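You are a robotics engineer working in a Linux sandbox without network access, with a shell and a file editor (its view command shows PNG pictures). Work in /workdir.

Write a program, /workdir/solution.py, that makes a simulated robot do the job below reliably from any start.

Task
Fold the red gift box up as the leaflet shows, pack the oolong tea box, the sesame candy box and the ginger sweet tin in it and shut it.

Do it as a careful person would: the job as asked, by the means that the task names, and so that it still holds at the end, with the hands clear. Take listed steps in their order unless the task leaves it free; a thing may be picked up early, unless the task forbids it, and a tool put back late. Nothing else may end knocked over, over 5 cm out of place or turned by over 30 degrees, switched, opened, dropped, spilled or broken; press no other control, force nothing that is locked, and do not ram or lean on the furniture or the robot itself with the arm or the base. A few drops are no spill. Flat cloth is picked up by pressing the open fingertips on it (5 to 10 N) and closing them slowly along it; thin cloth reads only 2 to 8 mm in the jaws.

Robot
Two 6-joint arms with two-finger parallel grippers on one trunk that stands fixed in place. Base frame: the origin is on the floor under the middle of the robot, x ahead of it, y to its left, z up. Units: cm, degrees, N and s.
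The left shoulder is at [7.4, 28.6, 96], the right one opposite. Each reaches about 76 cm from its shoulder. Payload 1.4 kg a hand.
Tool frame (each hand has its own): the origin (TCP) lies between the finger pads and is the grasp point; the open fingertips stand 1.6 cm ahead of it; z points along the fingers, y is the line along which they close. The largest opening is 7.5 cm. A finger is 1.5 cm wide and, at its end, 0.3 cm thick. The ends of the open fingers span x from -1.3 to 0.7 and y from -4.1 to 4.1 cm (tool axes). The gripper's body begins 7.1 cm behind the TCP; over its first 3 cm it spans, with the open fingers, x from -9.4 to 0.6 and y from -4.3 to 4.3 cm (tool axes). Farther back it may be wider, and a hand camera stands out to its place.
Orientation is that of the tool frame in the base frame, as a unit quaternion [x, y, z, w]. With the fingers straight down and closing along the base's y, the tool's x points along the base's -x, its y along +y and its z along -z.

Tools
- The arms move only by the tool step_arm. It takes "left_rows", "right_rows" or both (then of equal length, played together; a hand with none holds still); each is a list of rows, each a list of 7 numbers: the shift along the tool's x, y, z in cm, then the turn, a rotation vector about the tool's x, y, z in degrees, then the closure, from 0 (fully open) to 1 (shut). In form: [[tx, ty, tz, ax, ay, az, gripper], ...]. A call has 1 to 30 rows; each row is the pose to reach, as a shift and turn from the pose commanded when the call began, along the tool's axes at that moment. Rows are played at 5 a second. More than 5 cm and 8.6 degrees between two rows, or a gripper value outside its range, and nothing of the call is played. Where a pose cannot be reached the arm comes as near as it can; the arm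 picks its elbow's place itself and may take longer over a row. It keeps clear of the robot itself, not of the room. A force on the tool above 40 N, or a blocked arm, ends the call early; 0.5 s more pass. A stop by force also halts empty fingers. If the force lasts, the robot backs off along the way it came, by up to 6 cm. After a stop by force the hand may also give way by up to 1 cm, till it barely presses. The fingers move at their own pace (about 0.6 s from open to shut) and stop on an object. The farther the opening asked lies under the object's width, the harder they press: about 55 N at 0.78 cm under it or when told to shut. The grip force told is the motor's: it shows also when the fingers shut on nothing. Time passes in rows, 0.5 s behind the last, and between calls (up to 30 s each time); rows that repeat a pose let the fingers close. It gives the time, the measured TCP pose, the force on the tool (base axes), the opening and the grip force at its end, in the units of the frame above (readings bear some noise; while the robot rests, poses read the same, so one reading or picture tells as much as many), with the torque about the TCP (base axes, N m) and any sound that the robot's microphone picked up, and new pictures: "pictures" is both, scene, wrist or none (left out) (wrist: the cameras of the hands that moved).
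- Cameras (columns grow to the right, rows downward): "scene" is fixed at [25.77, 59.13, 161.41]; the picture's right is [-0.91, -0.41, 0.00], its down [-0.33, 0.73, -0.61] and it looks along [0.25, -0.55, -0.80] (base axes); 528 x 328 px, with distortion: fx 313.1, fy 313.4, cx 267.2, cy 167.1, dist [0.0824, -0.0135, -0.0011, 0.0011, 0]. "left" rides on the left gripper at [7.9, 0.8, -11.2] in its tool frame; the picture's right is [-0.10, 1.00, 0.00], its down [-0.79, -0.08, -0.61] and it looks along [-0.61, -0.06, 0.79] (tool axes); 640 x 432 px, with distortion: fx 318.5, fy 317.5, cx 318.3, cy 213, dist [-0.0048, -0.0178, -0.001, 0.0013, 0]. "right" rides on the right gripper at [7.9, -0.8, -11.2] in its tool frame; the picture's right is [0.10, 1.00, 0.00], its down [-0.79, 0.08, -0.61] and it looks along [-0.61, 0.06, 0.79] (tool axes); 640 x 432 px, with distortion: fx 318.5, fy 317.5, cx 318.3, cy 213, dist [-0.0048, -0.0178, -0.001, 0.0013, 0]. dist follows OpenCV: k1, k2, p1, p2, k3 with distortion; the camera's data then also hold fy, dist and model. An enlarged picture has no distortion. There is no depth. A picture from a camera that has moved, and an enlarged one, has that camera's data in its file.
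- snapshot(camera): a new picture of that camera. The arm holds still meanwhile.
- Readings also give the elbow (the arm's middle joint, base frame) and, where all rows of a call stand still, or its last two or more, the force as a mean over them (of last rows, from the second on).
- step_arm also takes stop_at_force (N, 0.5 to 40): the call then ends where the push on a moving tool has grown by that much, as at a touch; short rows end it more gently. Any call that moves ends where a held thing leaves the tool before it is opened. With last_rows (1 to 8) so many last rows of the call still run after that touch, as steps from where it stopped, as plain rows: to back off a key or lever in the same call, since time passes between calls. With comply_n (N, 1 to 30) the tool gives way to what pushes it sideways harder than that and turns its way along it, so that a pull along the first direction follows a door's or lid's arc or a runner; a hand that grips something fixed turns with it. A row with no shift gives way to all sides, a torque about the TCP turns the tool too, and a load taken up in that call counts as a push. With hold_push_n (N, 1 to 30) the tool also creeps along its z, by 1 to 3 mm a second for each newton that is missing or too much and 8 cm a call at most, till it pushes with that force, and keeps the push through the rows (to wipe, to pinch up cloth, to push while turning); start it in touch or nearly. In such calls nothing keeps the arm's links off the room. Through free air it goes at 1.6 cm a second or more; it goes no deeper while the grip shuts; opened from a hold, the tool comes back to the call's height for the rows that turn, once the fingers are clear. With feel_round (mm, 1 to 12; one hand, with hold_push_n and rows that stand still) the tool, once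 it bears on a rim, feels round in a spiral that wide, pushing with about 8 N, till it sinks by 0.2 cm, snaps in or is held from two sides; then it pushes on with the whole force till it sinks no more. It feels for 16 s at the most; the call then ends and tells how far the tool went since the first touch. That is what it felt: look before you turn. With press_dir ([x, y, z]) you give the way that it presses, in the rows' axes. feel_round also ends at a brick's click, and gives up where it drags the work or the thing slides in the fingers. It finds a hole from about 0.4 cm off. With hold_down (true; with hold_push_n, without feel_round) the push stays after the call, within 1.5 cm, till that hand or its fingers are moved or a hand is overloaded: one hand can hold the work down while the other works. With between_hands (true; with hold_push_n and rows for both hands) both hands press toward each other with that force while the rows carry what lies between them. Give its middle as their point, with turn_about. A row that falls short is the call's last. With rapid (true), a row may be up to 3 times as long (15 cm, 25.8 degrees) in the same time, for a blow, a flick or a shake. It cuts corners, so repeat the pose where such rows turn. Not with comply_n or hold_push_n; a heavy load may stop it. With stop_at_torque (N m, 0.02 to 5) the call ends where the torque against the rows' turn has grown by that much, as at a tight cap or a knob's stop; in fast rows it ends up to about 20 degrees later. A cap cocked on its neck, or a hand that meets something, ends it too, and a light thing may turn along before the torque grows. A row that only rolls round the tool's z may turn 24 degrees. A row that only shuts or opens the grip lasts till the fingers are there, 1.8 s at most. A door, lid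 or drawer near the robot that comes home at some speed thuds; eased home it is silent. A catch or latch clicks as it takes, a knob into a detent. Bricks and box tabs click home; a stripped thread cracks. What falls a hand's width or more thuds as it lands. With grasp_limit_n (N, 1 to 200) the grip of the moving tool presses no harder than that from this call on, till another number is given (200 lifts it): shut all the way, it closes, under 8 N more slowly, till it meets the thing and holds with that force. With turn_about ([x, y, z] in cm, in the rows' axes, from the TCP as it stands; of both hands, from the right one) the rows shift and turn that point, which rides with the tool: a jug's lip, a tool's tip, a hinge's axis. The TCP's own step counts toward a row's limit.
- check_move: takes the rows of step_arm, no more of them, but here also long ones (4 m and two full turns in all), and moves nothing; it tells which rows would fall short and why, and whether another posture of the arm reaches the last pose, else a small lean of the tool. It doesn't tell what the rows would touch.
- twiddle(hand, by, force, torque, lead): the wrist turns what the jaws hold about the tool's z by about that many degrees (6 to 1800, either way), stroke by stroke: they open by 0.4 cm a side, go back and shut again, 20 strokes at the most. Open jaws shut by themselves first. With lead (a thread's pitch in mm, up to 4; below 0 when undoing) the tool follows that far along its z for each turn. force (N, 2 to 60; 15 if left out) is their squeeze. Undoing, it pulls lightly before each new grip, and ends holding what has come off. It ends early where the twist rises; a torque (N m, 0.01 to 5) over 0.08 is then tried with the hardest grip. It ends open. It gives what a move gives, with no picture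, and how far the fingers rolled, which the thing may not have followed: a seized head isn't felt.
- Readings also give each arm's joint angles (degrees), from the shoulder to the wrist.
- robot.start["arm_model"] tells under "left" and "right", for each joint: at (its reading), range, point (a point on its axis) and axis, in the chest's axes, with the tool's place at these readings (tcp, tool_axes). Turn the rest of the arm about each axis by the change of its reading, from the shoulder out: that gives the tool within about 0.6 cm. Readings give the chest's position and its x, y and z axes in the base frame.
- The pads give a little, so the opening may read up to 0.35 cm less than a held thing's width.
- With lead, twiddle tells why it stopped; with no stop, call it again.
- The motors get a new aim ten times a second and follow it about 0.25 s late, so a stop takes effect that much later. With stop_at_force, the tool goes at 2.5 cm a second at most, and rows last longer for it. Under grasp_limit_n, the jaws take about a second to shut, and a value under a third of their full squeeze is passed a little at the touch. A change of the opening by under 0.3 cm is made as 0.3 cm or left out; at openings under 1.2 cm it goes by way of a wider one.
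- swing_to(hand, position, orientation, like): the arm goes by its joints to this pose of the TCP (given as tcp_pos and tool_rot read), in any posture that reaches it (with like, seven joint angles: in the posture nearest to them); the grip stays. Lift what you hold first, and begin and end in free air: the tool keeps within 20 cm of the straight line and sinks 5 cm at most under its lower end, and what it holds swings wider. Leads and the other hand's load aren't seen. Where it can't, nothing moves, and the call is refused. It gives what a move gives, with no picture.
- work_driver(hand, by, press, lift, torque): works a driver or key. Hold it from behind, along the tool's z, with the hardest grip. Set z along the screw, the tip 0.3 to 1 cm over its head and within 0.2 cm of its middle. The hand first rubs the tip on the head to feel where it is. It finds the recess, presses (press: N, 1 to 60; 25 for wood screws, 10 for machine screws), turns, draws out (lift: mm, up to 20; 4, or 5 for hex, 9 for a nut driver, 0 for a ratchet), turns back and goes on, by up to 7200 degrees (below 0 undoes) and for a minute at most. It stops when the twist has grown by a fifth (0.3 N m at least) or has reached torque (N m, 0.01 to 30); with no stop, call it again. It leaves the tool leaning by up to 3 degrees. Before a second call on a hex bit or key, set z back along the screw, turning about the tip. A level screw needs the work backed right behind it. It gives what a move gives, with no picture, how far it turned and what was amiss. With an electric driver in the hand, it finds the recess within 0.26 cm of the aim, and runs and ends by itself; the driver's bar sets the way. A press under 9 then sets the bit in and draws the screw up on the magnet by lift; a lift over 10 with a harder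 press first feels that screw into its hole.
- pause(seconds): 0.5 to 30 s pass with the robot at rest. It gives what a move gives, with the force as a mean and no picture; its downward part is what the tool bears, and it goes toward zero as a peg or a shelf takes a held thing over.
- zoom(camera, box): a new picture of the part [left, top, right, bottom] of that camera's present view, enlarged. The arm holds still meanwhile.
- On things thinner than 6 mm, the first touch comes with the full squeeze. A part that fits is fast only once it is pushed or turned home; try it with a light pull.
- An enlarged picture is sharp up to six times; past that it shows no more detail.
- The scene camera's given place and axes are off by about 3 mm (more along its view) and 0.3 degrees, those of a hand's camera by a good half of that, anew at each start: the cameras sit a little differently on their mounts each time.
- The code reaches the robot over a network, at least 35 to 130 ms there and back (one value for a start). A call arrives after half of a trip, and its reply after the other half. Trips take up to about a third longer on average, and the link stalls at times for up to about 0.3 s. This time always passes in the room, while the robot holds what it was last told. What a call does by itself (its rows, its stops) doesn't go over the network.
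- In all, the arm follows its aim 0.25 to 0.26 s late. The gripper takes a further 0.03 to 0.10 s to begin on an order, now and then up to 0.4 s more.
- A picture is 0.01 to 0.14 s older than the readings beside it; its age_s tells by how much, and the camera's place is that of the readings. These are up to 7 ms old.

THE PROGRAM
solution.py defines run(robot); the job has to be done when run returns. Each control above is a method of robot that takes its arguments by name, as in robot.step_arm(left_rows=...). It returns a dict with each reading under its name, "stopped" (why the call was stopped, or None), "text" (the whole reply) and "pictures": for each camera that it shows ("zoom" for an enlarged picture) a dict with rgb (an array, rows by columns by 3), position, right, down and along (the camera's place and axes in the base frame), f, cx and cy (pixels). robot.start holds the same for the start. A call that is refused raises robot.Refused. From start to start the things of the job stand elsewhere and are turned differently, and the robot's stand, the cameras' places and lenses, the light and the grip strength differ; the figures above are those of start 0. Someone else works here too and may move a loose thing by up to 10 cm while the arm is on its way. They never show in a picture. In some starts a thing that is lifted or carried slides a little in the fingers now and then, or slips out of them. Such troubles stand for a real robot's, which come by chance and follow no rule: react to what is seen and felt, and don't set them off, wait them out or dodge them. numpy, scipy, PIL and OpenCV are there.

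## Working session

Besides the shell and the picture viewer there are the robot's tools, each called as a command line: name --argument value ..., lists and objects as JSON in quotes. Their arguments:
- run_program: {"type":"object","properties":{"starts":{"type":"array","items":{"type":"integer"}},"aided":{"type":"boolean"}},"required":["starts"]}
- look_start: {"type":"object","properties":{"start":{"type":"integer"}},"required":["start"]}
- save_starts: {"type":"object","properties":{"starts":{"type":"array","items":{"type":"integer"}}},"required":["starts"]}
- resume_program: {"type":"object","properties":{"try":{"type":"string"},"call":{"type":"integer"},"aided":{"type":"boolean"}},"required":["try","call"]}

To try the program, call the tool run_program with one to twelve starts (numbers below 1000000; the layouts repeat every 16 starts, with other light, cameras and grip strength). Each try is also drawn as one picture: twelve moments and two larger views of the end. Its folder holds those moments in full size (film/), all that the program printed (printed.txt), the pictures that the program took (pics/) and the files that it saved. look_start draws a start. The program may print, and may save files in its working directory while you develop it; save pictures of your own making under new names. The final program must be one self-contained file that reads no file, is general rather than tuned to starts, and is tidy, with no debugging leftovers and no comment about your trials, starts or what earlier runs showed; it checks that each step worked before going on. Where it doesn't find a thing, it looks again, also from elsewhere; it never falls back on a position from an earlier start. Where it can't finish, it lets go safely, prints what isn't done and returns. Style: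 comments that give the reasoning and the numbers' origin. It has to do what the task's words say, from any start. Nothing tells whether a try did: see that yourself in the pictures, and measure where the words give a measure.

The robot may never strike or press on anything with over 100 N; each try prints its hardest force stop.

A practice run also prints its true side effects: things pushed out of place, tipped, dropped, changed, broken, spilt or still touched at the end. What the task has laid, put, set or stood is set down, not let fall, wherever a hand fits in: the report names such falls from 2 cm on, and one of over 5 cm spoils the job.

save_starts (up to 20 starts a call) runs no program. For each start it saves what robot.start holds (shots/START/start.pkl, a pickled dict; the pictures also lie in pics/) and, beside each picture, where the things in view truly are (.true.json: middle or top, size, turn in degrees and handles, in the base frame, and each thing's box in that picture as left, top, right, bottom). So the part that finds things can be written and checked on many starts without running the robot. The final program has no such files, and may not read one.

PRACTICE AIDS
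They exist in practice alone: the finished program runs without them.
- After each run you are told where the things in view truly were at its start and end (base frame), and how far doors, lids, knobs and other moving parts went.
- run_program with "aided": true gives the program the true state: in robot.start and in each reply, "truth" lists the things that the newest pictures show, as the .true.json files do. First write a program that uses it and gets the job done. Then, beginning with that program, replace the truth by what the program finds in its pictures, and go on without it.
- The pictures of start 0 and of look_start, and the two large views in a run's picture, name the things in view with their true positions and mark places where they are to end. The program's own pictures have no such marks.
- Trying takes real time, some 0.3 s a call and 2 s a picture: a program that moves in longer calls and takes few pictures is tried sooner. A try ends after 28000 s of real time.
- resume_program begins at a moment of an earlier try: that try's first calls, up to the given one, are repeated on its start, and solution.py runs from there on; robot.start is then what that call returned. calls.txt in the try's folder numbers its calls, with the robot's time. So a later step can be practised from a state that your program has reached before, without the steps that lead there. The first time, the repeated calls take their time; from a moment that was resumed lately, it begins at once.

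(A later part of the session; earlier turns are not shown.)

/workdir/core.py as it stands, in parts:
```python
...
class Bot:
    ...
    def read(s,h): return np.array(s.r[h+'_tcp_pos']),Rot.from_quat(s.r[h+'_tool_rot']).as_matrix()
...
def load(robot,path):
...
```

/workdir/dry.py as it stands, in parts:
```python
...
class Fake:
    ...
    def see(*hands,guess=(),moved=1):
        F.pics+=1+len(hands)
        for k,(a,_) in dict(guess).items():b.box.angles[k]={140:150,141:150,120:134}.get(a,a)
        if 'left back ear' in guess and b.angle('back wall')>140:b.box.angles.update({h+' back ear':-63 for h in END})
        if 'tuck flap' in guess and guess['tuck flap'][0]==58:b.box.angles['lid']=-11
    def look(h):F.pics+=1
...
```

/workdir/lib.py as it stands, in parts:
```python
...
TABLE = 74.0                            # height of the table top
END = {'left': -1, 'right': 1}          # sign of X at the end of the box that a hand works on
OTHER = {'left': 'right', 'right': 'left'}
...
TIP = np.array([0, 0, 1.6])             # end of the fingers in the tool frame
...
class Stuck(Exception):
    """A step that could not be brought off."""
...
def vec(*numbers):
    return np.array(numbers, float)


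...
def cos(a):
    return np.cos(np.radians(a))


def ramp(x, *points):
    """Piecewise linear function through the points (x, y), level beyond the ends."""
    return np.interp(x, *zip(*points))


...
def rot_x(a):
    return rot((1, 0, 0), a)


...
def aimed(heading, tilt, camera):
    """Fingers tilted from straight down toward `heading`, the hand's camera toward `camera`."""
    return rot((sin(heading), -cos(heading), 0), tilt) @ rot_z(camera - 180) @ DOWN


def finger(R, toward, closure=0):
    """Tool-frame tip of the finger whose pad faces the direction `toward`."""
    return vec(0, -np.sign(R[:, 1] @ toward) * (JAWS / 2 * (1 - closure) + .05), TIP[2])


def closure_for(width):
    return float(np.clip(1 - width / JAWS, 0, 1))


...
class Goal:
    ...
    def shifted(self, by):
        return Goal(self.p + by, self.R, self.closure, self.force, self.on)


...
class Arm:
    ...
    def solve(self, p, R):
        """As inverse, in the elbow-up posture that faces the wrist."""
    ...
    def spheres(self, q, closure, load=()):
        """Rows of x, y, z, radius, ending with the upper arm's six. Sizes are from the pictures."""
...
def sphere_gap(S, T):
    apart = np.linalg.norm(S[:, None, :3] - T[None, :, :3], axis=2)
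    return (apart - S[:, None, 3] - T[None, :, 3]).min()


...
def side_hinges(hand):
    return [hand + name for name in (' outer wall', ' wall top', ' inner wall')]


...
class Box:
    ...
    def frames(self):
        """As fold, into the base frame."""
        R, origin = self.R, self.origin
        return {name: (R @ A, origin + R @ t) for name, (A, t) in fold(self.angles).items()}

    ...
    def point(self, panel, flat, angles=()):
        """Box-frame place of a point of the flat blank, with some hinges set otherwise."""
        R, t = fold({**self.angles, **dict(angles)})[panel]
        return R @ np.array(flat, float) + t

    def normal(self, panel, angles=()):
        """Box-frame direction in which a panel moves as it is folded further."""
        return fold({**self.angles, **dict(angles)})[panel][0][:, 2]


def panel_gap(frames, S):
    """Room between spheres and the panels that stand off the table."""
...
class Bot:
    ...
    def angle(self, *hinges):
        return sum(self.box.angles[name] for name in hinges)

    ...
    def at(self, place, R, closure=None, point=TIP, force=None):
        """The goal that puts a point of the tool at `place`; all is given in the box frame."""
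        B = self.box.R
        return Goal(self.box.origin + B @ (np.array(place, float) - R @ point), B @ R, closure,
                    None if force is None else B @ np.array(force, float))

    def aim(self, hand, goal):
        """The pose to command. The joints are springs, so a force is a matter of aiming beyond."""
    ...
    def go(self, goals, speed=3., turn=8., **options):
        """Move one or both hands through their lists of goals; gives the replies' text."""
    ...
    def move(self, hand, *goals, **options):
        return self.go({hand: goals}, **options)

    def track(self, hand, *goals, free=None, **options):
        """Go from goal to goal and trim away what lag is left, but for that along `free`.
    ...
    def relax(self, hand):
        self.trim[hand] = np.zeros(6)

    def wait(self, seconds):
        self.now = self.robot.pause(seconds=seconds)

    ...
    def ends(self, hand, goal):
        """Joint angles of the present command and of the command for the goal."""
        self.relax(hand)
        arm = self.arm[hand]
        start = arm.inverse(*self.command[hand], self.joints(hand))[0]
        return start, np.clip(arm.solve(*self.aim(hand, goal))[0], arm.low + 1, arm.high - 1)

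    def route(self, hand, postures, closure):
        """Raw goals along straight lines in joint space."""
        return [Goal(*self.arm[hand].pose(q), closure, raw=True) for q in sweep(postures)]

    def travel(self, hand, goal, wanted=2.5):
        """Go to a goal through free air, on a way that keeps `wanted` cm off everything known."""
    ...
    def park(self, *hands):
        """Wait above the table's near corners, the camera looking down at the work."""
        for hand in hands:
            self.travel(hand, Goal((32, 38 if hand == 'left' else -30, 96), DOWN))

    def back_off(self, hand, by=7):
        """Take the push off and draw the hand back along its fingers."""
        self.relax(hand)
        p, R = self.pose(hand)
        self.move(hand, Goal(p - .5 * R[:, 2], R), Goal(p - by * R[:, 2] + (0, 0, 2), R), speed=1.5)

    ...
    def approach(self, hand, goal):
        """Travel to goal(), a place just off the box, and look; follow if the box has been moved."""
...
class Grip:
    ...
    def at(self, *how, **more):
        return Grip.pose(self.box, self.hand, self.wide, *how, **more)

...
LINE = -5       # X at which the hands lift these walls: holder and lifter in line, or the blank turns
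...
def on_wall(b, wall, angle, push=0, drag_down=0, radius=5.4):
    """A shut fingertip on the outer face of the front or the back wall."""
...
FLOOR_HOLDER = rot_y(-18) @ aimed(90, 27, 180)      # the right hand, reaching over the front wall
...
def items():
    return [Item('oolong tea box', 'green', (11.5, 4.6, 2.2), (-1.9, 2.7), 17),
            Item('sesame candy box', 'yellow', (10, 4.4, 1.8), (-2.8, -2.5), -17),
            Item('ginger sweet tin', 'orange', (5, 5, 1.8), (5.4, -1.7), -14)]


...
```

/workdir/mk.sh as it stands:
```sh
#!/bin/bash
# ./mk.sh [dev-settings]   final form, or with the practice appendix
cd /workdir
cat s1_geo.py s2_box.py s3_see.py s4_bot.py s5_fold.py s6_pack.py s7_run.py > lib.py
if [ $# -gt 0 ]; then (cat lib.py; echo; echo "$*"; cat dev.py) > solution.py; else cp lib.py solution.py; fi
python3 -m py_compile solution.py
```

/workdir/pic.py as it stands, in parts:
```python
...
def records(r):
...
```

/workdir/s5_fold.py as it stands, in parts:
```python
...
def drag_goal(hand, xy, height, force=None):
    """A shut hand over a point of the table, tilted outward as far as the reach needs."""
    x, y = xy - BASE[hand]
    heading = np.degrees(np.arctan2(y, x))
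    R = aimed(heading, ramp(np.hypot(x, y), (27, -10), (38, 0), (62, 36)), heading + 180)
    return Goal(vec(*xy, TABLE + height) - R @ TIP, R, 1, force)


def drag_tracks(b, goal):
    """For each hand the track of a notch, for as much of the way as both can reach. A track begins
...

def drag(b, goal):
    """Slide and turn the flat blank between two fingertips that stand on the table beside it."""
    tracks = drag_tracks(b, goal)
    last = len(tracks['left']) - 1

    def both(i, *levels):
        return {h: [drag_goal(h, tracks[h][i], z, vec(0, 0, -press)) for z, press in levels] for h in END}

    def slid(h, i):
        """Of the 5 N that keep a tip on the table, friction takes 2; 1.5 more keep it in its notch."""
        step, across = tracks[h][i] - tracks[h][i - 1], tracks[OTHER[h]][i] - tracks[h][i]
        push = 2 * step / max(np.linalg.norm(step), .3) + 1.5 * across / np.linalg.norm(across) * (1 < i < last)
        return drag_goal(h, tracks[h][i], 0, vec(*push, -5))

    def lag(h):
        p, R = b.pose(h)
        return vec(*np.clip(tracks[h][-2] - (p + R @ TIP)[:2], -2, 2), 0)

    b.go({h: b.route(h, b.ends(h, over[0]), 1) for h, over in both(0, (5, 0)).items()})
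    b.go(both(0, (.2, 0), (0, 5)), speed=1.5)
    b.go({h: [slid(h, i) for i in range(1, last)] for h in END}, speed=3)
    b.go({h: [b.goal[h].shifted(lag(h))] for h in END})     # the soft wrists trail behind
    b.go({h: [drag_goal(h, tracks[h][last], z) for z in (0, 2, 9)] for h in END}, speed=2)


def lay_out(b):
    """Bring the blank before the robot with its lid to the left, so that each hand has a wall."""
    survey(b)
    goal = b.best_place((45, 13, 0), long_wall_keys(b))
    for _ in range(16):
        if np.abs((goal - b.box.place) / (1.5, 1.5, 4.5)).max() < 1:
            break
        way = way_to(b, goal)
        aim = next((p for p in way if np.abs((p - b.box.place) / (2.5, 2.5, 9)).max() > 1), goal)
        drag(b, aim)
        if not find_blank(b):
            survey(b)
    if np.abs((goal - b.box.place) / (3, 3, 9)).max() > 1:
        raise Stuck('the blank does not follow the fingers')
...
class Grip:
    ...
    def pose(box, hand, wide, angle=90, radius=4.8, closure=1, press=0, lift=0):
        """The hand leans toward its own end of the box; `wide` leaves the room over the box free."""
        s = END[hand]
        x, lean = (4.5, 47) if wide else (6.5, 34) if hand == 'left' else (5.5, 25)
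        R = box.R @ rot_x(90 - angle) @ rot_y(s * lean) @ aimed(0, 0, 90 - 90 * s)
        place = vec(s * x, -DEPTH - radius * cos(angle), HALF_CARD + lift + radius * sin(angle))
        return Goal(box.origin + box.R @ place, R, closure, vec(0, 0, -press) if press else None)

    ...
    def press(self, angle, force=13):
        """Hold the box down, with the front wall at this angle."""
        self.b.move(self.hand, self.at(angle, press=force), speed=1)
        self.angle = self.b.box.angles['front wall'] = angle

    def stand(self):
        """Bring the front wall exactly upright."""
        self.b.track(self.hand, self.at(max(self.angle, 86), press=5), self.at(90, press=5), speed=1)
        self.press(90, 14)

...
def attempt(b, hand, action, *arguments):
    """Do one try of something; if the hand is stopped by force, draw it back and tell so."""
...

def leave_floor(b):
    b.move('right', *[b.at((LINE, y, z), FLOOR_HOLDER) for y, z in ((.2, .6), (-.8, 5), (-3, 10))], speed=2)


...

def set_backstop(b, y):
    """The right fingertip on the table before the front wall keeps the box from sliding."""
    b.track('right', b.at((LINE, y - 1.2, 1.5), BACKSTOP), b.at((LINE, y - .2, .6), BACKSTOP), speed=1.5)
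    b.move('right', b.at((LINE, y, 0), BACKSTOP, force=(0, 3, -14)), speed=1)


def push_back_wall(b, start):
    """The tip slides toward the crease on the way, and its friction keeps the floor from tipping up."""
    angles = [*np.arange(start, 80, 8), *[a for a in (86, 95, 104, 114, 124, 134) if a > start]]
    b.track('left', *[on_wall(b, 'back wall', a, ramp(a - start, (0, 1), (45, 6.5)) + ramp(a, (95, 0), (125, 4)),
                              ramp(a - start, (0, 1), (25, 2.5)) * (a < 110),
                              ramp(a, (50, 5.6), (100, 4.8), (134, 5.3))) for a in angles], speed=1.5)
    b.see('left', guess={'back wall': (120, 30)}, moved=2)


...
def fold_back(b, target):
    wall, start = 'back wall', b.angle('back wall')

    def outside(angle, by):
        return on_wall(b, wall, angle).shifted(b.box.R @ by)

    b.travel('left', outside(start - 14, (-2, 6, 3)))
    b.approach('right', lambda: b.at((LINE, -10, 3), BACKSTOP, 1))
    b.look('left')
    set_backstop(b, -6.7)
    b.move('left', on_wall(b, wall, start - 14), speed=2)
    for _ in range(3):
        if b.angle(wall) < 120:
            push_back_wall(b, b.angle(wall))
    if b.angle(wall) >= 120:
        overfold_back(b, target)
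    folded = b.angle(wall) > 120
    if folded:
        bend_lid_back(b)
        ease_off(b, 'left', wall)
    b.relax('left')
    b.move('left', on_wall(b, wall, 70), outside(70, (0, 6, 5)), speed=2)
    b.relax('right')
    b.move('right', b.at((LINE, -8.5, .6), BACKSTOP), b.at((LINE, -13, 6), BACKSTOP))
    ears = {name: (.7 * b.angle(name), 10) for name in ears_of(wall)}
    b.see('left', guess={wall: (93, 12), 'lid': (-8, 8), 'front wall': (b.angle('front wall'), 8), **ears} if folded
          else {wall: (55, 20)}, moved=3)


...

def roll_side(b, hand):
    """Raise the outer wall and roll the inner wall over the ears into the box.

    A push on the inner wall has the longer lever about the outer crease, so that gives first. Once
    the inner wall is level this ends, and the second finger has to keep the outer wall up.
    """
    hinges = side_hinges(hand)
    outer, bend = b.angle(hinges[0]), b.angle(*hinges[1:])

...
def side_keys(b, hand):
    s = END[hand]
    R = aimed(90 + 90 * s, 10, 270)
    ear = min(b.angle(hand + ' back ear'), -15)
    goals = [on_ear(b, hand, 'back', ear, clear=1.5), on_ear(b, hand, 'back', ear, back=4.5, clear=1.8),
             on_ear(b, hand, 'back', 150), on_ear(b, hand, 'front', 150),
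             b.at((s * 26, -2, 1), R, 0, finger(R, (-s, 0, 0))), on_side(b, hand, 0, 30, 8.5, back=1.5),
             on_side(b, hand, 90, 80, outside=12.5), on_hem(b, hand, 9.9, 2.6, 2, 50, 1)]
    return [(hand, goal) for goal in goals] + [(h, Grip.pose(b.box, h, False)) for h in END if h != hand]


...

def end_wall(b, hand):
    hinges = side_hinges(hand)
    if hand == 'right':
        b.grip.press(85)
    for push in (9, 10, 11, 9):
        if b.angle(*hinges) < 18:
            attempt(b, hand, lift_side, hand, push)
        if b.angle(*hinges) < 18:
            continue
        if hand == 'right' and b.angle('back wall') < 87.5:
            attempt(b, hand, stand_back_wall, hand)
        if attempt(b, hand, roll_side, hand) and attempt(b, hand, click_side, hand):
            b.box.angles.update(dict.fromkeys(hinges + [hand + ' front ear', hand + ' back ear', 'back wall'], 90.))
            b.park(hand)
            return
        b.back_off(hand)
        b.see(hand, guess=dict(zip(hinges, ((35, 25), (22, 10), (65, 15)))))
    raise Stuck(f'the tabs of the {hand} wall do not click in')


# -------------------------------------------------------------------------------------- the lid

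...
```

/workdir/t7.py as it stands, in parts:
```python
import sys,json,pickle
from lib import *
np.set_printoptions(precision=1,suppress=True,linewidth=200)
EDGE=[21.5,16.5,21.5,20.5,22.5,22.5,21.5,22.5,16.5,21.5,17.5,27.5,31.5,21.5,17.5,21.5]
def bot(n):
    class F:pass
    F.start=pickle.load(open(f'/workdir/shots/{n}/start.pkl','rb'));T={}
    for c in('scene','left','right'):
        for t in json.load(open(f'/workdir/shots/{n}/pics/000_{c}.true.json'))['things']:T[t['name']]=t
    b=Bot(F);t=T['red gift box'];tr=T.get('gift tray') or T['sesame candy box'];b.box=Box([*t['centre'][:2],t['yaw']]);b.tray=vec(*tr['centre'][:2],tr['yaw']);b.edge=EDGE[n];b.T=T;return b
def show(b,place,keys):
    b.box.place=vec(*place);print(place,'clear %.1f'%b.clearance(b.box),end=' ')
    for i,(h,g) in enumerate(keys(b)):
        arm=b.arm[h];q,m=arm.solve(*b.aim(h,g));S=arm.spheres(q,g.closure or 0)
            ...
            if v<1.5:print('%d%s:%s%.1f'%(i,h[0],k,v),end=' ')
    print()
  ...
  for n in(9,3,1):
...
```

```bash
cd /workdir && cat s6_pack.py s7_run.py
```

```text
# -------------------------------------------------------------------------------------- packing

PADS = vec(0, 0, .9)    # the middle of the pads' bearing on a low thing, in the tool frame
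HOLD = 1.15             # its height over the thing's bottom, which leaves the tips 0.5 cm clear
PACK_PLACE = (40, 12, -122)


class Item:
    """A thing to pack: its size, and the spot in the box over which the hand lets it go.

    The three lie side by side, clear of where the wings and the tuck flap will come down. The
    fingers thicken upward, so near a wall the hand has to lean away from it by `lean`.
    """

    def __init__(self, name, colour, size, spot, lean):
        self.name, self.colour, self.size, self.spot, self.lean = name, colour, size, spot, lean
        self.round = size[0] == size[1]
        self.place = None       # x, y, z of the middle of its bottom, and its heading

    def outline(self):
        if self.round:
            return self.size[0] / 2 * np.c_[cos(np.arange(0, 360, 15)), sin(np.arange(0, 360, 15))]
        return rectangle(*self.size[:2])

    def corners(self, place):
        flat = self.outline() @ rot_z(place[3])[:2, :2].T
        return np.vstack([np.c_[flat, np.full(len(flat), z)] for z in (0, self.size[2])]) + place[:3]


def items():
    return [Item('oolong tea box', 'green', (11.5, 4.6, 2.2), (-1.9, 2.7), 17),
            Item('sesame candy box', 'yellow', (10, 4.4, 1.8), (-2.8, -2.5), -17),
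            Item('ginger sweet tin', 'orange', (5, 5, 1.8), (5.4, -1.7), -14)]


def patch(view, item):
    """The item's colour, with the print on it filled in; the tin's gold rim reads as yellow."""
    mask = cv2.morphologyEx(view.colour(item.colour), cv2.MORPH_OPEN, np.ones((2, 2), np.uint8))
    if item.round:
        mask = np.maximum(mask, view.colour('yellow') * cv2.dilate(mask, np.ones((15, 15), np.uint8)))
    mask = np.uint8(cv2.morphologyEx(mask, cv2.MORPH_CLOSE, np.ones((5, 5), np.uint8)))
    cv2.drawContours(mask, cv2.findContours(mask, cv2.RETR_EXTERNAL, cv2.CHAIN_APPROX_SIMPLE)[0], -1, 1, cv2.FILLED)
    return np.float32(mask)


def search_item(b, item, views):
    """Look for the item's colour and shape all over the table."""
    seen = np.max([view.from_above(view.colour(item.colour), 2) for view in views], 0) * (MAP[..., 1] > -48)
    place, match = best_match(seen, -.3 * seen, [item.outline()], [0] if item.round else range(0, 180, 6))
    if match < .25:
        return False
    on_tray = (np.abs((place[:2] - b.tray[:2]) @ rot_z(b.tray[2])[:2, :2]) < (8, 12)).all()
    item.place = vec(*place[:2], TABLE + (.4 if on_tray else .15), place[2])
    return True


def fit_item(item, view):
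    """Fit the item's outline to its patch of colour; tells whether the two agree."""
    camera, mask = view.camera(), patch(view, item)
    fingers = np.hypot(view.rg, view.gb) < .08
    evidence = np.where(mask > 0, 1, np.where(fingers, 0, -1)).astype(np.float32)

    def covered(place):
        hull = cv2.convexHull(np.int32(16 * project(camera, item.corners(place)).clip(-999, 1999)))
        return cv2.fillConvexPoly(np.zeros(mask.shape, np.uint8), hull, 1, shift=4)

    def cost(place):
        # Its size in the picture gives its distance only roughly, so the height is kept near its own.
        return (-cv2.sumElems(cv2.copyTo(evidence, covered(place)))[0] / area
                + .004 * (place[2] - item.place[2]) ** 2)

    area = max(1, covered(item.place).sum())
    ray = item.place[:3] - camera['position']
    axes = [(1, 0, 0, 0), (0, 1, 0, 0)] + [(0, 0, 0, 10)] * (not item.round)
    place = descend(cost, item.place, axes, (3, 1.5, .7))
    place = descend(cost, place, axes + [(*ray / np.linalg.norm(ray), 0)], (.6, .3, .15, .07))
    if cost(place) > -.6:
        return False
    item.place = place
    return True


def over_item(item, heading, tilt, lean, height=0, width=6.6):
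    """The right hand astride the item, its camera toward `heading` and its fingers tilted away."""
    heading += 0 if item.round else wrap(item.place[3] - heading, 180)
    R = rot_z(heading) @ rot_x(lean) @ aimed(180, tilt, 0)
    return Goal(item.place[:3] + (0, 0, HOLD + height) - R @ PADS, R, closure_for(width))


def into_box(b, item, tilt, spot, width):
    """The way down into the box: through its middle, then aside and leaning, until the item's
    lower edge touches the floor. Tilted, the hand's broad back clears the left wall."""
    low = 2 * HALF_CARD + HOLD * cos(item.lean) + item.size[1] / 2 * abs(sin(item.lean))
    return [b.at((spot[0], y, z), rot_x(lean) @ aimed(180, tilt, 0), closure_for(width), PADS)
            for y, z, lean in ((-.8, 12, 4), (.2 * spot[1], 8, .2 * item.lean), (.6 * spot[1], 5.5, .6 * item.lean),
                               (spot[1], 4.2, item.lean), (spot[1], low, item.lean))]


def hand_gaps(b, goal, frames):
    """How well the right hand fits at a goal: its reach, and its room to the box, the trunk, the
    things on the table and the cabinet on the right."""
    q, miss = b.arm['right'].solve(goal.p, goal.R)
    S = b.arm['right'].spheres(q, goal.closure)
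    return [b.arm['right'].slack(q) / 5 - 4 * miss, panel_gap(frames, S) + .5, trunk_gap(S) + .5,
            (S[20:, 2] - S[20:, 3]).min() - TABLE - 2.6, (S[:, 1] - S[:, 3] + 49 + 99 * (S[:, 0] < b.edge + 26)).min()]


def plan_grasp(b, item):
    """The heading, tilt and lean of the hand that suit both the tray and the box best."""
    frames = b.box.frames()

    def cost(goals):
        gaps = np.array([hand_gaps(b, goal, frames) for goal in goals]).min(0)
        return (np.maximum(2 - gaps, 0) ** 2).sum()

    headings = range(0, 360, 30) if item.round else (item.place[3], item.place[3] + 180)
    plans = []
    for tilt in range(15, 41, 5):
        placing = cost(into_box(b, item, tilt, item.spot, item.size[1] + 1))
        plans += [(placing + .02 * abs(lean) + cost([over_item(item, heading, tilt, lean, z) for z in (0, 8)]), heading, tilt, lean)
                  for heading in headings for lean in (0, 10, -10)]
    return min(plans)[1:]


def find_item(b, item):
    """Search the scene and the right hand's view; failing that, look again from elsewhere."""
    for place in (None, (32, -30, 98), (36, -12, 104), (30, -42, 100)):
        if place:
            b.travel('right', Goal(place, DOWN, 0))
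        if search_item(b, item, [b.view('scene'), b.view('right')]):
            return
    raise Stuck(f'the {item.name} is nowhere to be seen')


def pick(b, item):
    """Home in on the item with the hand's camera and lift it with a light grip; gives the tilt."""
    heading, tilt, lean = plan_grasp(b, item)

    def over(*how):
        return over_item(item, heading, tilt, lean, *how)

    b.travel('right', over(8))
    for height in (3.2, 3.2, 0):
        before = item.place.copy()
        if not fit_item(item, b.view('right')) or np.linalg.norm(item.place[:2] - before[:2]) > 4:
            item.place = None
            return None
        b.track('right', over(max(height, 2.8)), speed=2)
    b.track('right', over(1), over(0), speed=1.2)
    b.move('right', *[over(0, 0)] * 8, grasp_limit_n=9)
    if abs(b.width('right') - item.size[1]) > .7:
        b.move('right', *[over(0)] * 3, over(8))
        return None
    p, R = over(0).p, over(0).R
    b.load['right'] = [(*R.T @ (corner - p), .3) for corner in item.corners(item.place)]
    b.move('right', over(1, 0), over(5, 0), speed=1.5)
    return tilt


def set_down(b, item, tilt):
    """Carry the item into the box, allowing for any slip in the fingers, and let it go."""
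    def way(width, slip=np.zeros(3)):
        return [goal.shifted(-slip) for goal in into_box(b, item, tilt, item.spot, width)]

    b.approach('right', lambda: way(0)[0])
    p, R = b.pose('right')
    item.place = vec(*p + R @ PADS - (0, 0, HOLD), b.box.place[2])
    unslipped = item.place[:3].copy()
    fit_item(item, b.view('right'))
    if b.width('right') < 1:
        raise Dropped
    slip = b.box.R @ np.clip(b.box.R.T @ (item.place[:3] - unslipped), (-2, 0, -.8), (2, 0, 0))
    b.track('right', *way(0, slip)[1:], speed=1.5)
    b.load['right'] = []
    opened = way(item.size[1] + 1.1, slip)
    b.move('right', *[opened[-1]] * 4)
    b.move('right', *opened[-2::-1], speed=1.5)
    b.relax('right')
    b.see('right')
    item.place = vec(*b.box.origin + b.box.R @ (*item.spot, 2 * HALF_CARD), b.box.place[2])


def astray(b, item):
    """How far the item's corners lie from where they are meant to."""
    corners = (item.corners(item.place) - b.box.origin) @ b.box.R
    half = np.abs(corners[:, :2] - item.spot).max(0)
    return (half - np.array(item.size[:2]) / 2).max()


def pack(b, item):
    """An item that slips out, or comes to lie in the others' room, is found and picked up again."""
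    tilt = None
    for tolerance in (1.3, 1.3, 1.3, 1.6, 1.6, 2, 2, 3):
        try:
            if not b.load['right']:
                if item.place is None or not fit_item(item, b.view('right')):
                    find_item(b, item)
                if astray(b, item) < tolerance:
                    return
                tilt = pick(b, item)
            if b.load['right']:
                set_down(b, item, tilt)
        except (Dropped, Bumped):
            if abs(b.width('right') - item.size[1]) > .7 or not b.load['right']:
                b.load['right'], item.place = [], None
            b.back_off('right')
    raise Stuck(f'the {item.name} cannot be brought into the box')


def make_ready(b):
    """Turn the box so that the right arm reaches into it along its length."""
    keys = [('right', into_box(b, item, 25, item.spot, 0)[i]) for item in items() for i in (0, -1)]
    hold(b, 'right', b.best_place(PACK_PLACE, keys + [('right', Grip.pose(b.box, 'right', True))]), wide=True)
    let_go(b)
    b.see('right')

# -------------------------------------------------------------------------------------- the job

def job():
    """The leaflet's order: long walls, then ears and side wall at each end, then the lid."""
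    return [('lay the blank out', lay_out),
            ('raise the front wall', front_wall),
            ('raise the back wall', back_wall),
            *[(f'{what} on the {hand}', step, hand) for hand in ('right', 'left')
              for what, step in (('fold the ears in', end_ears), ('lock the side wall', end_wall))],
            ("fold the lid's tuck flap", fold_tuck),
            ('set the box ready for packing', make_ready),
            *[(f'pack the {item.name}', pack, item) for item in items()],
            *[(f"fold the lid's {hand} wing", fold_wing, hand) for hand in END],
            ('shut the lid', shut)]


def hands_off(b):
    """Open whatever pinches the card and take both hands away."""
    b.grip = None
    for hand in END:
        if b.pose(hand)[0][2] < TABLE + 20:
            if .08 < b.width(hand) < .8:
                b.move(hand, *[Goal(*b.pose(hand), .4)] * 3)
            b.back_off(hand)
    b.park(*END)


def carry_out(b, step, *arguments):
    """Each step goes by what it sees of the box, so after a stop it can simply be begun again."""
    for _ in range(2):
        try:
            return step(b, *arguments)
        except (Bumped, b.robot.Refused):
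            hands_off(b)
            if b.box:
                b.see(*END, moved=3)
    step(b, *arguments)


def run(robot):
    b, steps = Bot(robot), job()
    try:
        while steps:
            carry_out(b, *steps[0][1:])
            steps.pop(0)
        print('The box is folded, packed and shut.')
    except (Stuck, Bumped, robot.Refused) as trouble:
        reason = trouble if isinstance(trouble, Stuck) else 'an arm is stopped again and again'
        print(f'Giving up: {reason}. Not done: ' + '; '.join(step[0] for step in steps) + '.')
        try:
            hands_off(b)
        except (Bumped, robot.Refused):
            print('The hands could not be drawn back all the way.')
```

```bash
cd /workdir && cat > t8.py <<'E'
from t7 import *
b=bot(0);b.box.place=vec(45,13,0)
def S(h,g,cmd=True):
    arm=b.arm[h];p,R=b.aim(h,g) if cmd else (g.p,g.R);return arm.spheres(arm.solve(p,R)[0],1)
for y in(.2,-.8):
  for F in(20,12):
    hold=b.at((LINE,y,.3),FLOOR_HOLDER,1,force=(0,2,-F))
    for x in(-5,-8,-1):
        out=[]
        for a in(95,105,113,120,125):
            g=on_wall(b,'back wall',a,6.5).shifted((x+5,0,0))
            b.box.angles.update({'back wall':a,'lid':9,'front wall':85})
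            fr=b.box.frames()
            out.append('%d: %.1f/%.1f lid %.1f'%(a,sphere_gap(S('left',g),S('right',hold)),sphere_gap(S('left',g,0),S('right',hold,0)),panel_gap({k:fr[k] for k in('lid','tuck flap','left lid wing','right lid wing')},S('right',hold,0))))
        print(y,F,x,*out,sep=' | ')
  print('front',panel_gap({'f':fr['front wall']},S('right',hold,0)))
# reference: front fold
b.box.angles.update({'back wall':0,'lid':0})
print(sphere_gap(S('left',b.at((-3, 5.5, .3), aimed(277, 48, 180),1,force=(0,-3,-18))),S('right',on_wall(b,'front wall',145,15))))
E
python3 t8.py
```

```text
0.2 | 20 | -5 | 95: 7.1/6.2 lid 2.1 | 105: 6.4/5.3 lid -1.9 | 113: 6.0/4.5 lid -3.2 | 120: 5.7/3.8 lid -1.8 | 125: 5.4/3.4 lid -3.0
0.2 | 20 | -8 | 95: 8.3/6.2 lid 2.1 | 105: 7.6/5.2 lid -1.9 | 113: 7.1/4.5 lid -3.2 | 120: 6.6/3.9 lid -1.8 | 125: 6.3/3.5 lid -3.0
0.2 | 20 | -1 | 95: 6.8/6.5 lid 2.1 | 105: 6.1/5.6 lid -1.9 | 113: 5.6/4.9 lid -3.2 | 120: 5.1/4.2 lid -1.8 | 125: 4.9/3.8 lid -3.0
0.2 | 12 | -5 | 95: 6.8/6.2 lid 2.1 | 105: 5.8/5.3 lid -1.9 | 113: 5.1/4.5 lid -3.2 | 120: 4.5/3.8 lid -1.8 | 125: 4.1/3.4 lid -3.0
0.2 | 12 | -8 | 95: 7.3/6.2 lid 2.1 | 105: 6.4/5.2 lid -1.9 | 113: 5.7/4.5 lid -3.2 | 120: 5.1/3.9 lid -1.8 | 125: 4.7/3.5 lid -3.0
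0.2 | 12 | -1 | 95: 6.2/6.5 lid 2.1 | 105: 5.2/5.6 lid -1.9 | 113: 4.5/4.9 lid -3.2 | 120: 4.0/4.2 lid -1.8 | 125: 3.6/3.8 lid -3.0Traceback (most recent call last):
  File "/workdir/t8.py", line 16, in <module>
    print('front',panel_gap({'f':fr['front wall']},S('right',hold,0)))
                  ~~~~~~~~~^^^^^^^^^^^^^^^^^^^^^^^^^^^^^^^^^^^^^^^^^^
  File "/workdir/lib.py", line 350, in panel_gap
    corners = OUTLINE[name]
              ~~~~~~~^^^^^^
KeyError: 'f'
```

```bash
cd /workdir && cat > ed.py <<'E'
import re
def rep(file,old,new,count=1):
    s=open(file).read();assert s.count(old)>=1,('missing',old[:60]);assert count!=1 or s.count(old)==1,('ambiguous',old[:60]);open(file,'w').write(s.replace(old,new))
def fun(file,name,new):
    """replace a top-level function or (name='Class.method') a method"""
    s=open(file).read()
    if '.' in name:
        c,n=name.split('.');i=s.index(f'class {c}');m=re.compile(rf'^    def {n}\(.*?(?=^    def |^    @|^    # ----|^\S|\Z)',re.S|re.M).search(s,i)
    else:m=re.search(rf'^def {name}\(.*?(?=^\S|\Z)',s,re.S|re.M)
    tail=m.group(0)[len(m.group(0).rstrip('\n')):]
    open(file,'w').write(s[:m.start()]+(new.strip('\n')+tail if new.strip() else '')+s[m.end():])
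E
cat > show.py <<'E'
import re,sys,glob
for name in sys.argv[1:]:
    for f in sorted(glob.glob('/workdir/s[0-9]_*.py')):
        s=open(f).read()
        m=re.search(rf'^(def|class) {name}\b.*?(?=^\S|\Z)',s,re.S|re.M) or re.search(rf'^    def {name}\(.*?(?=^    def |^    @|^    # ----|^\S|\Z)',s,re.S|re.M)
        if m:print(m.group(0).rstrip()+'\n')
E
python3 - <<'E'
from ed import *
F='s5_fold.py'
fun(F,'drag','''
def drag(b, goal):
    """Slide and turn the flat blank between two fingertips that stand on the table beside it.

    A tilted hand that falls behind its command digs in and locks. So each short step is commanded
    from where the tip has got to, with a push against friction that is adapted as it goes.
    """
    tracks = drag_tracks(b, goal)
    last, push = len(tracks['left']) - 1, dict.fromkeys(END, 4.)

    def tip(h):
        p, R = b.pose(h)
        return p + R @ TIP - (0, 0, TABLE)

    def step(i):
        goals, wanted = {}, {}
        for h in END:
            here, across = tip(h), tracks[OTHER[h]][i] - tracks[h][i]
            way = tracks[h][i] - here[:2]
            length = np.linalg.norm(way) + 1e-6
            wanted[h] = here[:2], way / length, min(length, 2)
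            # 4 N keep the tip on the table and 1 N keeps it in its notch.
            force = way / length * push[h] * min(1, length) + across / np.linalg.norm(across) * (i > 1)
            goals[h] = [drag_goal(h, here[:2] + way / length * min(length, 2), here[2], vec(*force, -4))]
        b.go(goals, speed=3)
        for h, (here, direction, length) in wanted.items():
            if length > .8:
                push[h] = np.clip(push[h] + length - (tip(h)[:2] - here) @ direction, 1.5, 10)

    b.go({h: b.route(h, b.ends(h, drag_goal(h, tracks[h][0], 5)), 1) for h in END})
    b.go({h: [drag_goal(h, tracks[h][0], .2), drag_goal(h, tracks[h][0], 0, vec(0, 0, -5))] for h in END}, speed=1.5)
    for i in range(1, last):
        for _ in range(4):
            step(i)
            if max(np.linalg.norm(tracks[h][i] - tip(h)[:2]) for h in END) < (1.2 if 1 < i < last - 1 else .7):
                break
    b.go({h: [drag_goal(h, tip(h)[:2], .5), *[drag_goal(h, tracks[h][last], z) for z in (2, 9)]] for h in END}, speed=2)
''')
rep(F,'''def set_backstop(b, y):''','''def behind_wall(b, angle, by):
    return on_wall(b, 'back wall', angle).shifted(b.box.R @ by)


def prebend_back(b):
    """While the floor is still held down, bend the wall to 120. About 65 of that stay, and from
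    there on the push on it is too light to tip the box up."""
    wall, start = 'back wall', b.angle('back wall')
    b.travel('left', behind_wall(b, start - 14, (-2, 6, 3)))
    b.look('left')
    b.move('left', on_wall(b, wall, start - 14), speed=2)
    b.track('left', *[on_wall(b, wall, a, ramp(a - start, (0, 1), (45, 6.5), (70, 10)), radius=5.1)
                      for a in np.arange(120, start, -9)[::-1]], speed=1.5)
    b.wait(20)
    b.relax('left')
    b.move('left', *[on_wall(b, wall, a) for a in range(110, 45, -10)], behind_wall(b, 50, (-2, 6, 3)), speed=1.5)
    b.see('left', guess={wall: (65, 15), 'lid': (3, 8)})


def set_backstop(b, y):''')
fun(F,'push_back_wall','''
def push_back_wall(b, start):
    """The tip slides toward the crease on the way, and its friction helps to keep the floor down."""
    b.track('left', *[on_wall(b, 'back wall', a, ramp(a - start, (0, 1), (45, 6.5)) + ramp(a, (95, 0), (125, 4)),
                              ramp(a - start, (0, .5), (25, 1.5)) * (a < 110), ramp(a, (65, 5.5), (100, 4.8), (134, 5.3)))
                      for a in np.arange(134, start - 4, -9.5)[::-1]], speed=1.5)
    b.see('left', guess={'back wall': (125, 30)}, moved=2)
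''')
rep(F,'''    def outside(angle, by):
        return on_wall(b, wall, angle).shifted(b.box.R @ by)

    b.travel('left', outside(start - 14, (-2, 6, 3)))''','''    b.travel('left', behind_wall(b, start - 14, (-2, 6, 3)))''')
rep(F,'''b.angle('back wall')

    b.travel('left', behind_wall''','''b.angle('back wall')
    b.travel('left', behind_wall''')
rep(F,"outside(70, (0, 6, 5))","behind_wall(b, 70, (0, 6, 5))")
rep(F,"else {wall: (55, 20)}","else {wall: (65, 20)}")
rep(F,'''    leave_floor(b)
    target''','''    for _ in range(2):
        if b.angle('back wall') < 57:
            attempt(b, 'left', prebend_back)
    leave_floor(b)
    target''')
fun(F,'on_side','''
def on_side(b, hand, outer, bend, radius, push=0, back=0, gap=None):
    """A fingertip on the outer face of the inner wall, which stands at `bend` to the outer wall.
    With `gap`, the jaws are open till the other fingertip stands so far outside the outer wall."""
    s, hinges, turned = END[hand], side_hinges(hand), outer + bend
    tilt = ramp(turned, (40, 50), (75, 48), (110, 40), (145, 30), (175, 27), (195, 18), (215, 7), (230, 0))
    R = rot_x(ramp(turned, (40, 15), (140, 33), (240, 40))) @ aimed(90 + 90 * s, tilt, 270)
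    angles = dict(zip(hinges, (outer, min(bend / 6, 12), bend - min(bend / 6, 12))))
    flat = (s * (17.8 + radius), ramp(turned, (150, -2), (230, 0)), -.25 - back)
    place = np.maximum(b.box.point(hinges[2], flat, angles), (-99, -99, .7))
    closure = 1 if gap is None else closure_for((10.5 + 6.8 * cos(outer) + gap - s * place[0]) / cos(tilt))
    return b.at(place, R, closure, finger(R, (s, 0, 0), closure), push * b.box.normal(hinges[2], angles))
''')
fun(F,'roll_side','''
def raise_side(b, hand, radius):
    """Raise the outer wall by a push on the inner wall; gives the bend between the two, or 0.

    Only close to the inner crease does the push have so much more leverage about the outer crease
    that this one gives first. Half way up the jaws open, to end astride the wall.
    """
    hinges = side_hinges(hand)
    outer, bend = b.angle(hinges[0]), b.angle(*hinges[1:])
    bent, half = np.clip(bend + 38, 80, 95), max(50, outer + 7)

    def side(*how, **more):
        return on_side(b, hand, *how, **more)

    far, off = ramp(outer + bend, (90, 8.5), (130, 4.3)), ramp(outer + bend, (40, 1.5), (130, 3))
    b.approach(hand, lambda: side(outer, bend, far, back=off))
    b.track(hand, side(outer, bend, (far + 5) / 2, back=1.4), side(outer, bend, 5, back=1), speed=1.5)
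    b.track(hand, *[side(*how) for how in np.linspace((outer, bend, 5, 1), (outer + 7, bent, radius, 4.5), 5)[1:]],
            *[side(a, bent, radius, 4.5) for a in np.arange(half, outer + 10, -9)[::-1]], speed=1.5)
    b.see(hand, guess=dict(zip(hinges, ((half - 3, 25), (9, 5), (bent - 12, 20)))))
    if b.angle(hinges[0]) < half - 22:
        return 0
    b.move(hand, *[side(half, bent, radius + .3, 4, gap=gap) for gap in np.arange(-1, 5)], speed=.5)
    b.track(hand, *[side(a, bent, radius + .3, 4, gap=4) for a in np.arange(90, half, -10)[::-1]], speed=1.5)
    return bent


def regrasp_side(b, hand):
    """A wall that has sprung back from a failed try is taken between the fingers from above."""
    hinges = side_hinges(hand)
    outer, bend = b.angle(hinges[0]), b.angle(*hinges[1:])
    b.approach(hand, lambda: on_side(b, hand, outer, bend, 3.5, back=4, gap=2))
    b.track(hand, on_side(b, hand, outer, bend, 3.5, back=1, gap=2),
            *[on_side(b, hand, a, max(176 - a, bend + 8), 3.5, 2, gap=-.3)
              for a in np.arange(90, min(outer - 5, 89), -10)[::-1]], speed=1, grasp_limit_n=40)
    return min(130, max(86, bend + 8))


def roll_side(b, hand, radius):
    """Roll the inner wall over the ears into the box; the second finger keeps the outer wall up."""
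    hinges = side_hinges(hand)
    bent = raise_side(b, hand, radius) if b.angle(*hinges) < 125 else regrasp_side(b, hand)
    if not bent:
        return False
    for a in np.arange(138, bent + 4, -11)[::-1]:
        if a > 120 and b.grip.angle < 90:
            b.grip.stand()
        b.track(hand, on_side(b, hand, 90, a, ramp(a, (80, 3), (138, 4.3)), ramp(a, (110, 5), (138, 3)),
                              gap=ramp(a, (85, 2.2), (115, .4))), speed=.7, turn=4, grasp_limit_n=40)
    b.see(hand, guess=dict(zip(hinges, ((86, 15), (13, 8), (125, 25)))))
    return b.angle(hinges[0]) > 70 and b.angle(*hinges[1:]) > 110
''')
rep(F,"on_side(b, hand, 90, 80, outside=12.5)","on_side(b, hand, 90, 80, 2.8, gap=4)")
fun(F,'end_wall','''
def end_wall(b, hand):
    hinges = side_hinges(hand)
    if hand == 'right':
        b.grip.press(85)
    for push, radius in ((9, 2.5), (10, 2), (11, 2.5), (9, 1.6), (10, 2)):
        if b.angle(*hinges) < 18:
            attempt(b, hand, lift_side, hand, push)
        if b.angle(*hinges) < 18:
            continue
        if hand == 'right' and b.angle('back wall') < 87.5 and b.angle(*hinges) < 125:
            attempt(b, hand, stand_back_wall, hand)
        if attempt(b, hand, roll_side, hand, radius) and attempt(b, hand, click_side, hand):
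            b.box.angles.update(dict.fromkeys(hinges + [hand + ' front ear', hand + ' back ear', 'back wall'], 90.))
            b.park(hand)
            return
        outer, top, inner = (b.angle(name) for name in hinges)
        b.back_off(hand)
        b.see(hand, guess=dict(zip(hinges, ((.6 * max(outer - 10, 0), 25), (top, 15), (.65 * inner, 25)))))
    raise Stuck(f'the tabs of the {hand} wall do not click in')
''')
E
./mk.sh && python3 dry.py 0 7
```

```text
0 calls 504 pics 139 t 1157 cpu 27 drags 1 [45. 13.  0.] [ 44.  22. -88.] [ 44.5  12.5 -90. ] [  41.   12. -122.] [ 42.5  12.  -91. ] [ 42.5  12.  -91. ] [ 41.  11. -92.] [(125, 25, 0), (125, 40, 0), (90, 40, 0)]
    drag:1080lr trunk-0.1; __init__:1108l trunk-0.1; __init__:1109l trunk-0.1; carry:1142l trunk-0.0; twist_tuck:1819l limit-1.4
7 calls 540 pics 151 t 1185 cpu 26 drags 4 [48. 13.  0.] [ 44.  22. -88.] [ 44.5  12.5 -90. ] [  41.   12. -122.] [ 42.5  12.  -91. ] [ 42.5  12.  -91. ] [ 41.  11. -92.] [(133, 25, 0), (133, 40, 0), (120, 40, 0)]
    twist_tuck:1819l limit-1.3; pick:2054r trunk-0.5; pick:2062r trunk-0.5
```

```bash
cd /workdir && ls runs/*/db.pkl runs/*/rec.pkl | tr '\n' ' '; python3 - <<'E'
import pickle,glob,collections
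from pic import records
for f in ['runs/067_start15/db.pkl','runs/073_start15/db.pkl']:
    try:
        d=pickle.load(open(f,'rb'));print(f,len(d));x=d[0];print(type(x),[ (k,type(v).__name__) for k,v in (x.items() if isinstance(x,dict) else enumerate(x))])
    except Exception as e:print(f,e)
C=collections.Counter()
for r in sorted(glob.glob('runs/07[4-6]*')):
    for x in records(r[5:]):
        if x['kind']=='box':C[x['where'].split(':')[0],tuple(k.replace(' wall','') for k in x['hinges'])]+=1
for k,v in C.items():print(v,k)
E
grep -n "def dump" -A8 core.py vis.py | head -30; grep -n "db.append\|DB.append" *.py | head
```

```text
runs/031_start15/db.pkl runs/032_start15/db.pkl runs/033_start15/db.pkl runs/034_start15/db.pkl runs/035_start15/db.pkl runs/036_start15/db.pkl runs/037_start15/db.pkl runs/038_start15/db.pkl runs/039_start15/db.pkl runs/040_start15/db.pkl runs/043_start15/db.pkl runs/044_start15/db.pkl runs/046_start15/db.pkl runs/047_start15/db.pkl runs/049_start15/db.pkl runs/050_start15/db.pkl runs/054_start15/db.pkl runs/055_start15/db.pkl runs/056_start15/db.pkl runs/057_start15/db.pkl runs/058_start15/db.pkl runs/062_start15/db.pkl runs/063_start15/db.pkl runs/064_start15/db.pkl runs/066_start15/db.pkl runs/067_start15/db.pkl runs/074_start0/rec.pkl runs/074_start15/rec.pkl runs/074_start4/rec.pkl runs/075_start0/rec.pkl runs/075_start1/rec.pkl runs/075_start11/rec.pkl runs/075_start12/rec.pkl runs/075_start15/rec.pkl runs/075_start3/rec.pkl runs/075_start4/rec.pkl runs/075_start6/rec.pkl runs/076_start0/rec.pkl runs/076_start1/rec.pkl runs/076_start11/rec.pkl runs/076_start12/rec.pkl runs/076_start13/rec.pkl runs/076_start14/rec.pkl runs/076_start15/rec.pkl runs/076_start3/rec.pkl runs/076_start4/rec.pkl runs/076_start6/rec.pkl runs/076_start7/rec.pkl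 runs/076_start9/rec.pkl runs/067_start15/db.pkl 8
<class 'dict'> [('pic', 'dict'), ('h', 'str'), ('r', 'dict'), ('truth', 'dict'), ('tag', 'str')]
runs/073_start15/db.pkl [Errno 2] No such file or directory: 'runs/073_start15/db.pkl'
15 ('lift_front', ())
15 ('lift_front', ('front',))
45 ('overfold_wall', ('front', 'left front ear', 'right front ear'))
16 ('fold_front', ('front', 'left front ear', 'right front ear'))
15 ('hold_floor', ())
15 ('lift_lid', ('back', 'lid', 'tuck flap'))
15 ('turn_page', ('back', 'lid', 'tuck flap'))
31 ('fold_back', ())
72 ('overfold_wall', ('back', 'left back ear', 'right back ear'))
19 ('fold_back', ('back', 'left back ear', 'right back ear', 'lid'))
1 ('attempt', ())
10 ('__init__', ())
10 ('hold', ())
25 ('stroke', ())
40 ('stroke', ('right back ear', 'back'))
29 ('stroke', ('right front ear',))
10 ('lift_side', ())
10 ('lift_side', ('right outer', 'right top', 'right inner'))
15 ('stand_back_wall', ())
15 ('stand_back_wall', ('back', 'lid'))
35 ('roll_side', ())
35 ('roll_side', ('right outer', 'right top', 'right inner'))
35 ('end_wall', ('right outer', 'right top', 'right inner'))
5 ('carry_out', ())
29 ('push_back_wall', ('back',))
9 ('fold_back', ('back',))
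6 ('overfold_back', ('back', 'lid', 'left back ear', 'right back ear'))
2 ('fold_back', ('back', 'lid', 'front', 'left back ear', 'right back ear'))
core.py:229:    def dump(s):pickle.dump(s.db,open('db.pkl','wb'))
core.py-230-def load(robot,path):
core.py-231-    b=Bot(robot)
core.py-232-    if '/' not in path:
core.py-233-        f=open('/workdir/runs/'+path+'/states.pkl','rb')
core.py-234-        while f.peek(1):
core.py-235-            x=pickle.load(f)
core.py-236-            if x[0]<b.r['t']+.05:t,b.cmd,b.g,tr,b.dq,b.trim=x
core.py-237-        b.truth={**tr,**b.truth};b.sync();log('resume',t,b.r['t']);return b
core.py:214:        s.db.append(dict(pic=pic,h=h,r={k:x for k,x in s.r.items() if k not in('pictures','truth')},truth=dict(s.truth),tag=tag))
```

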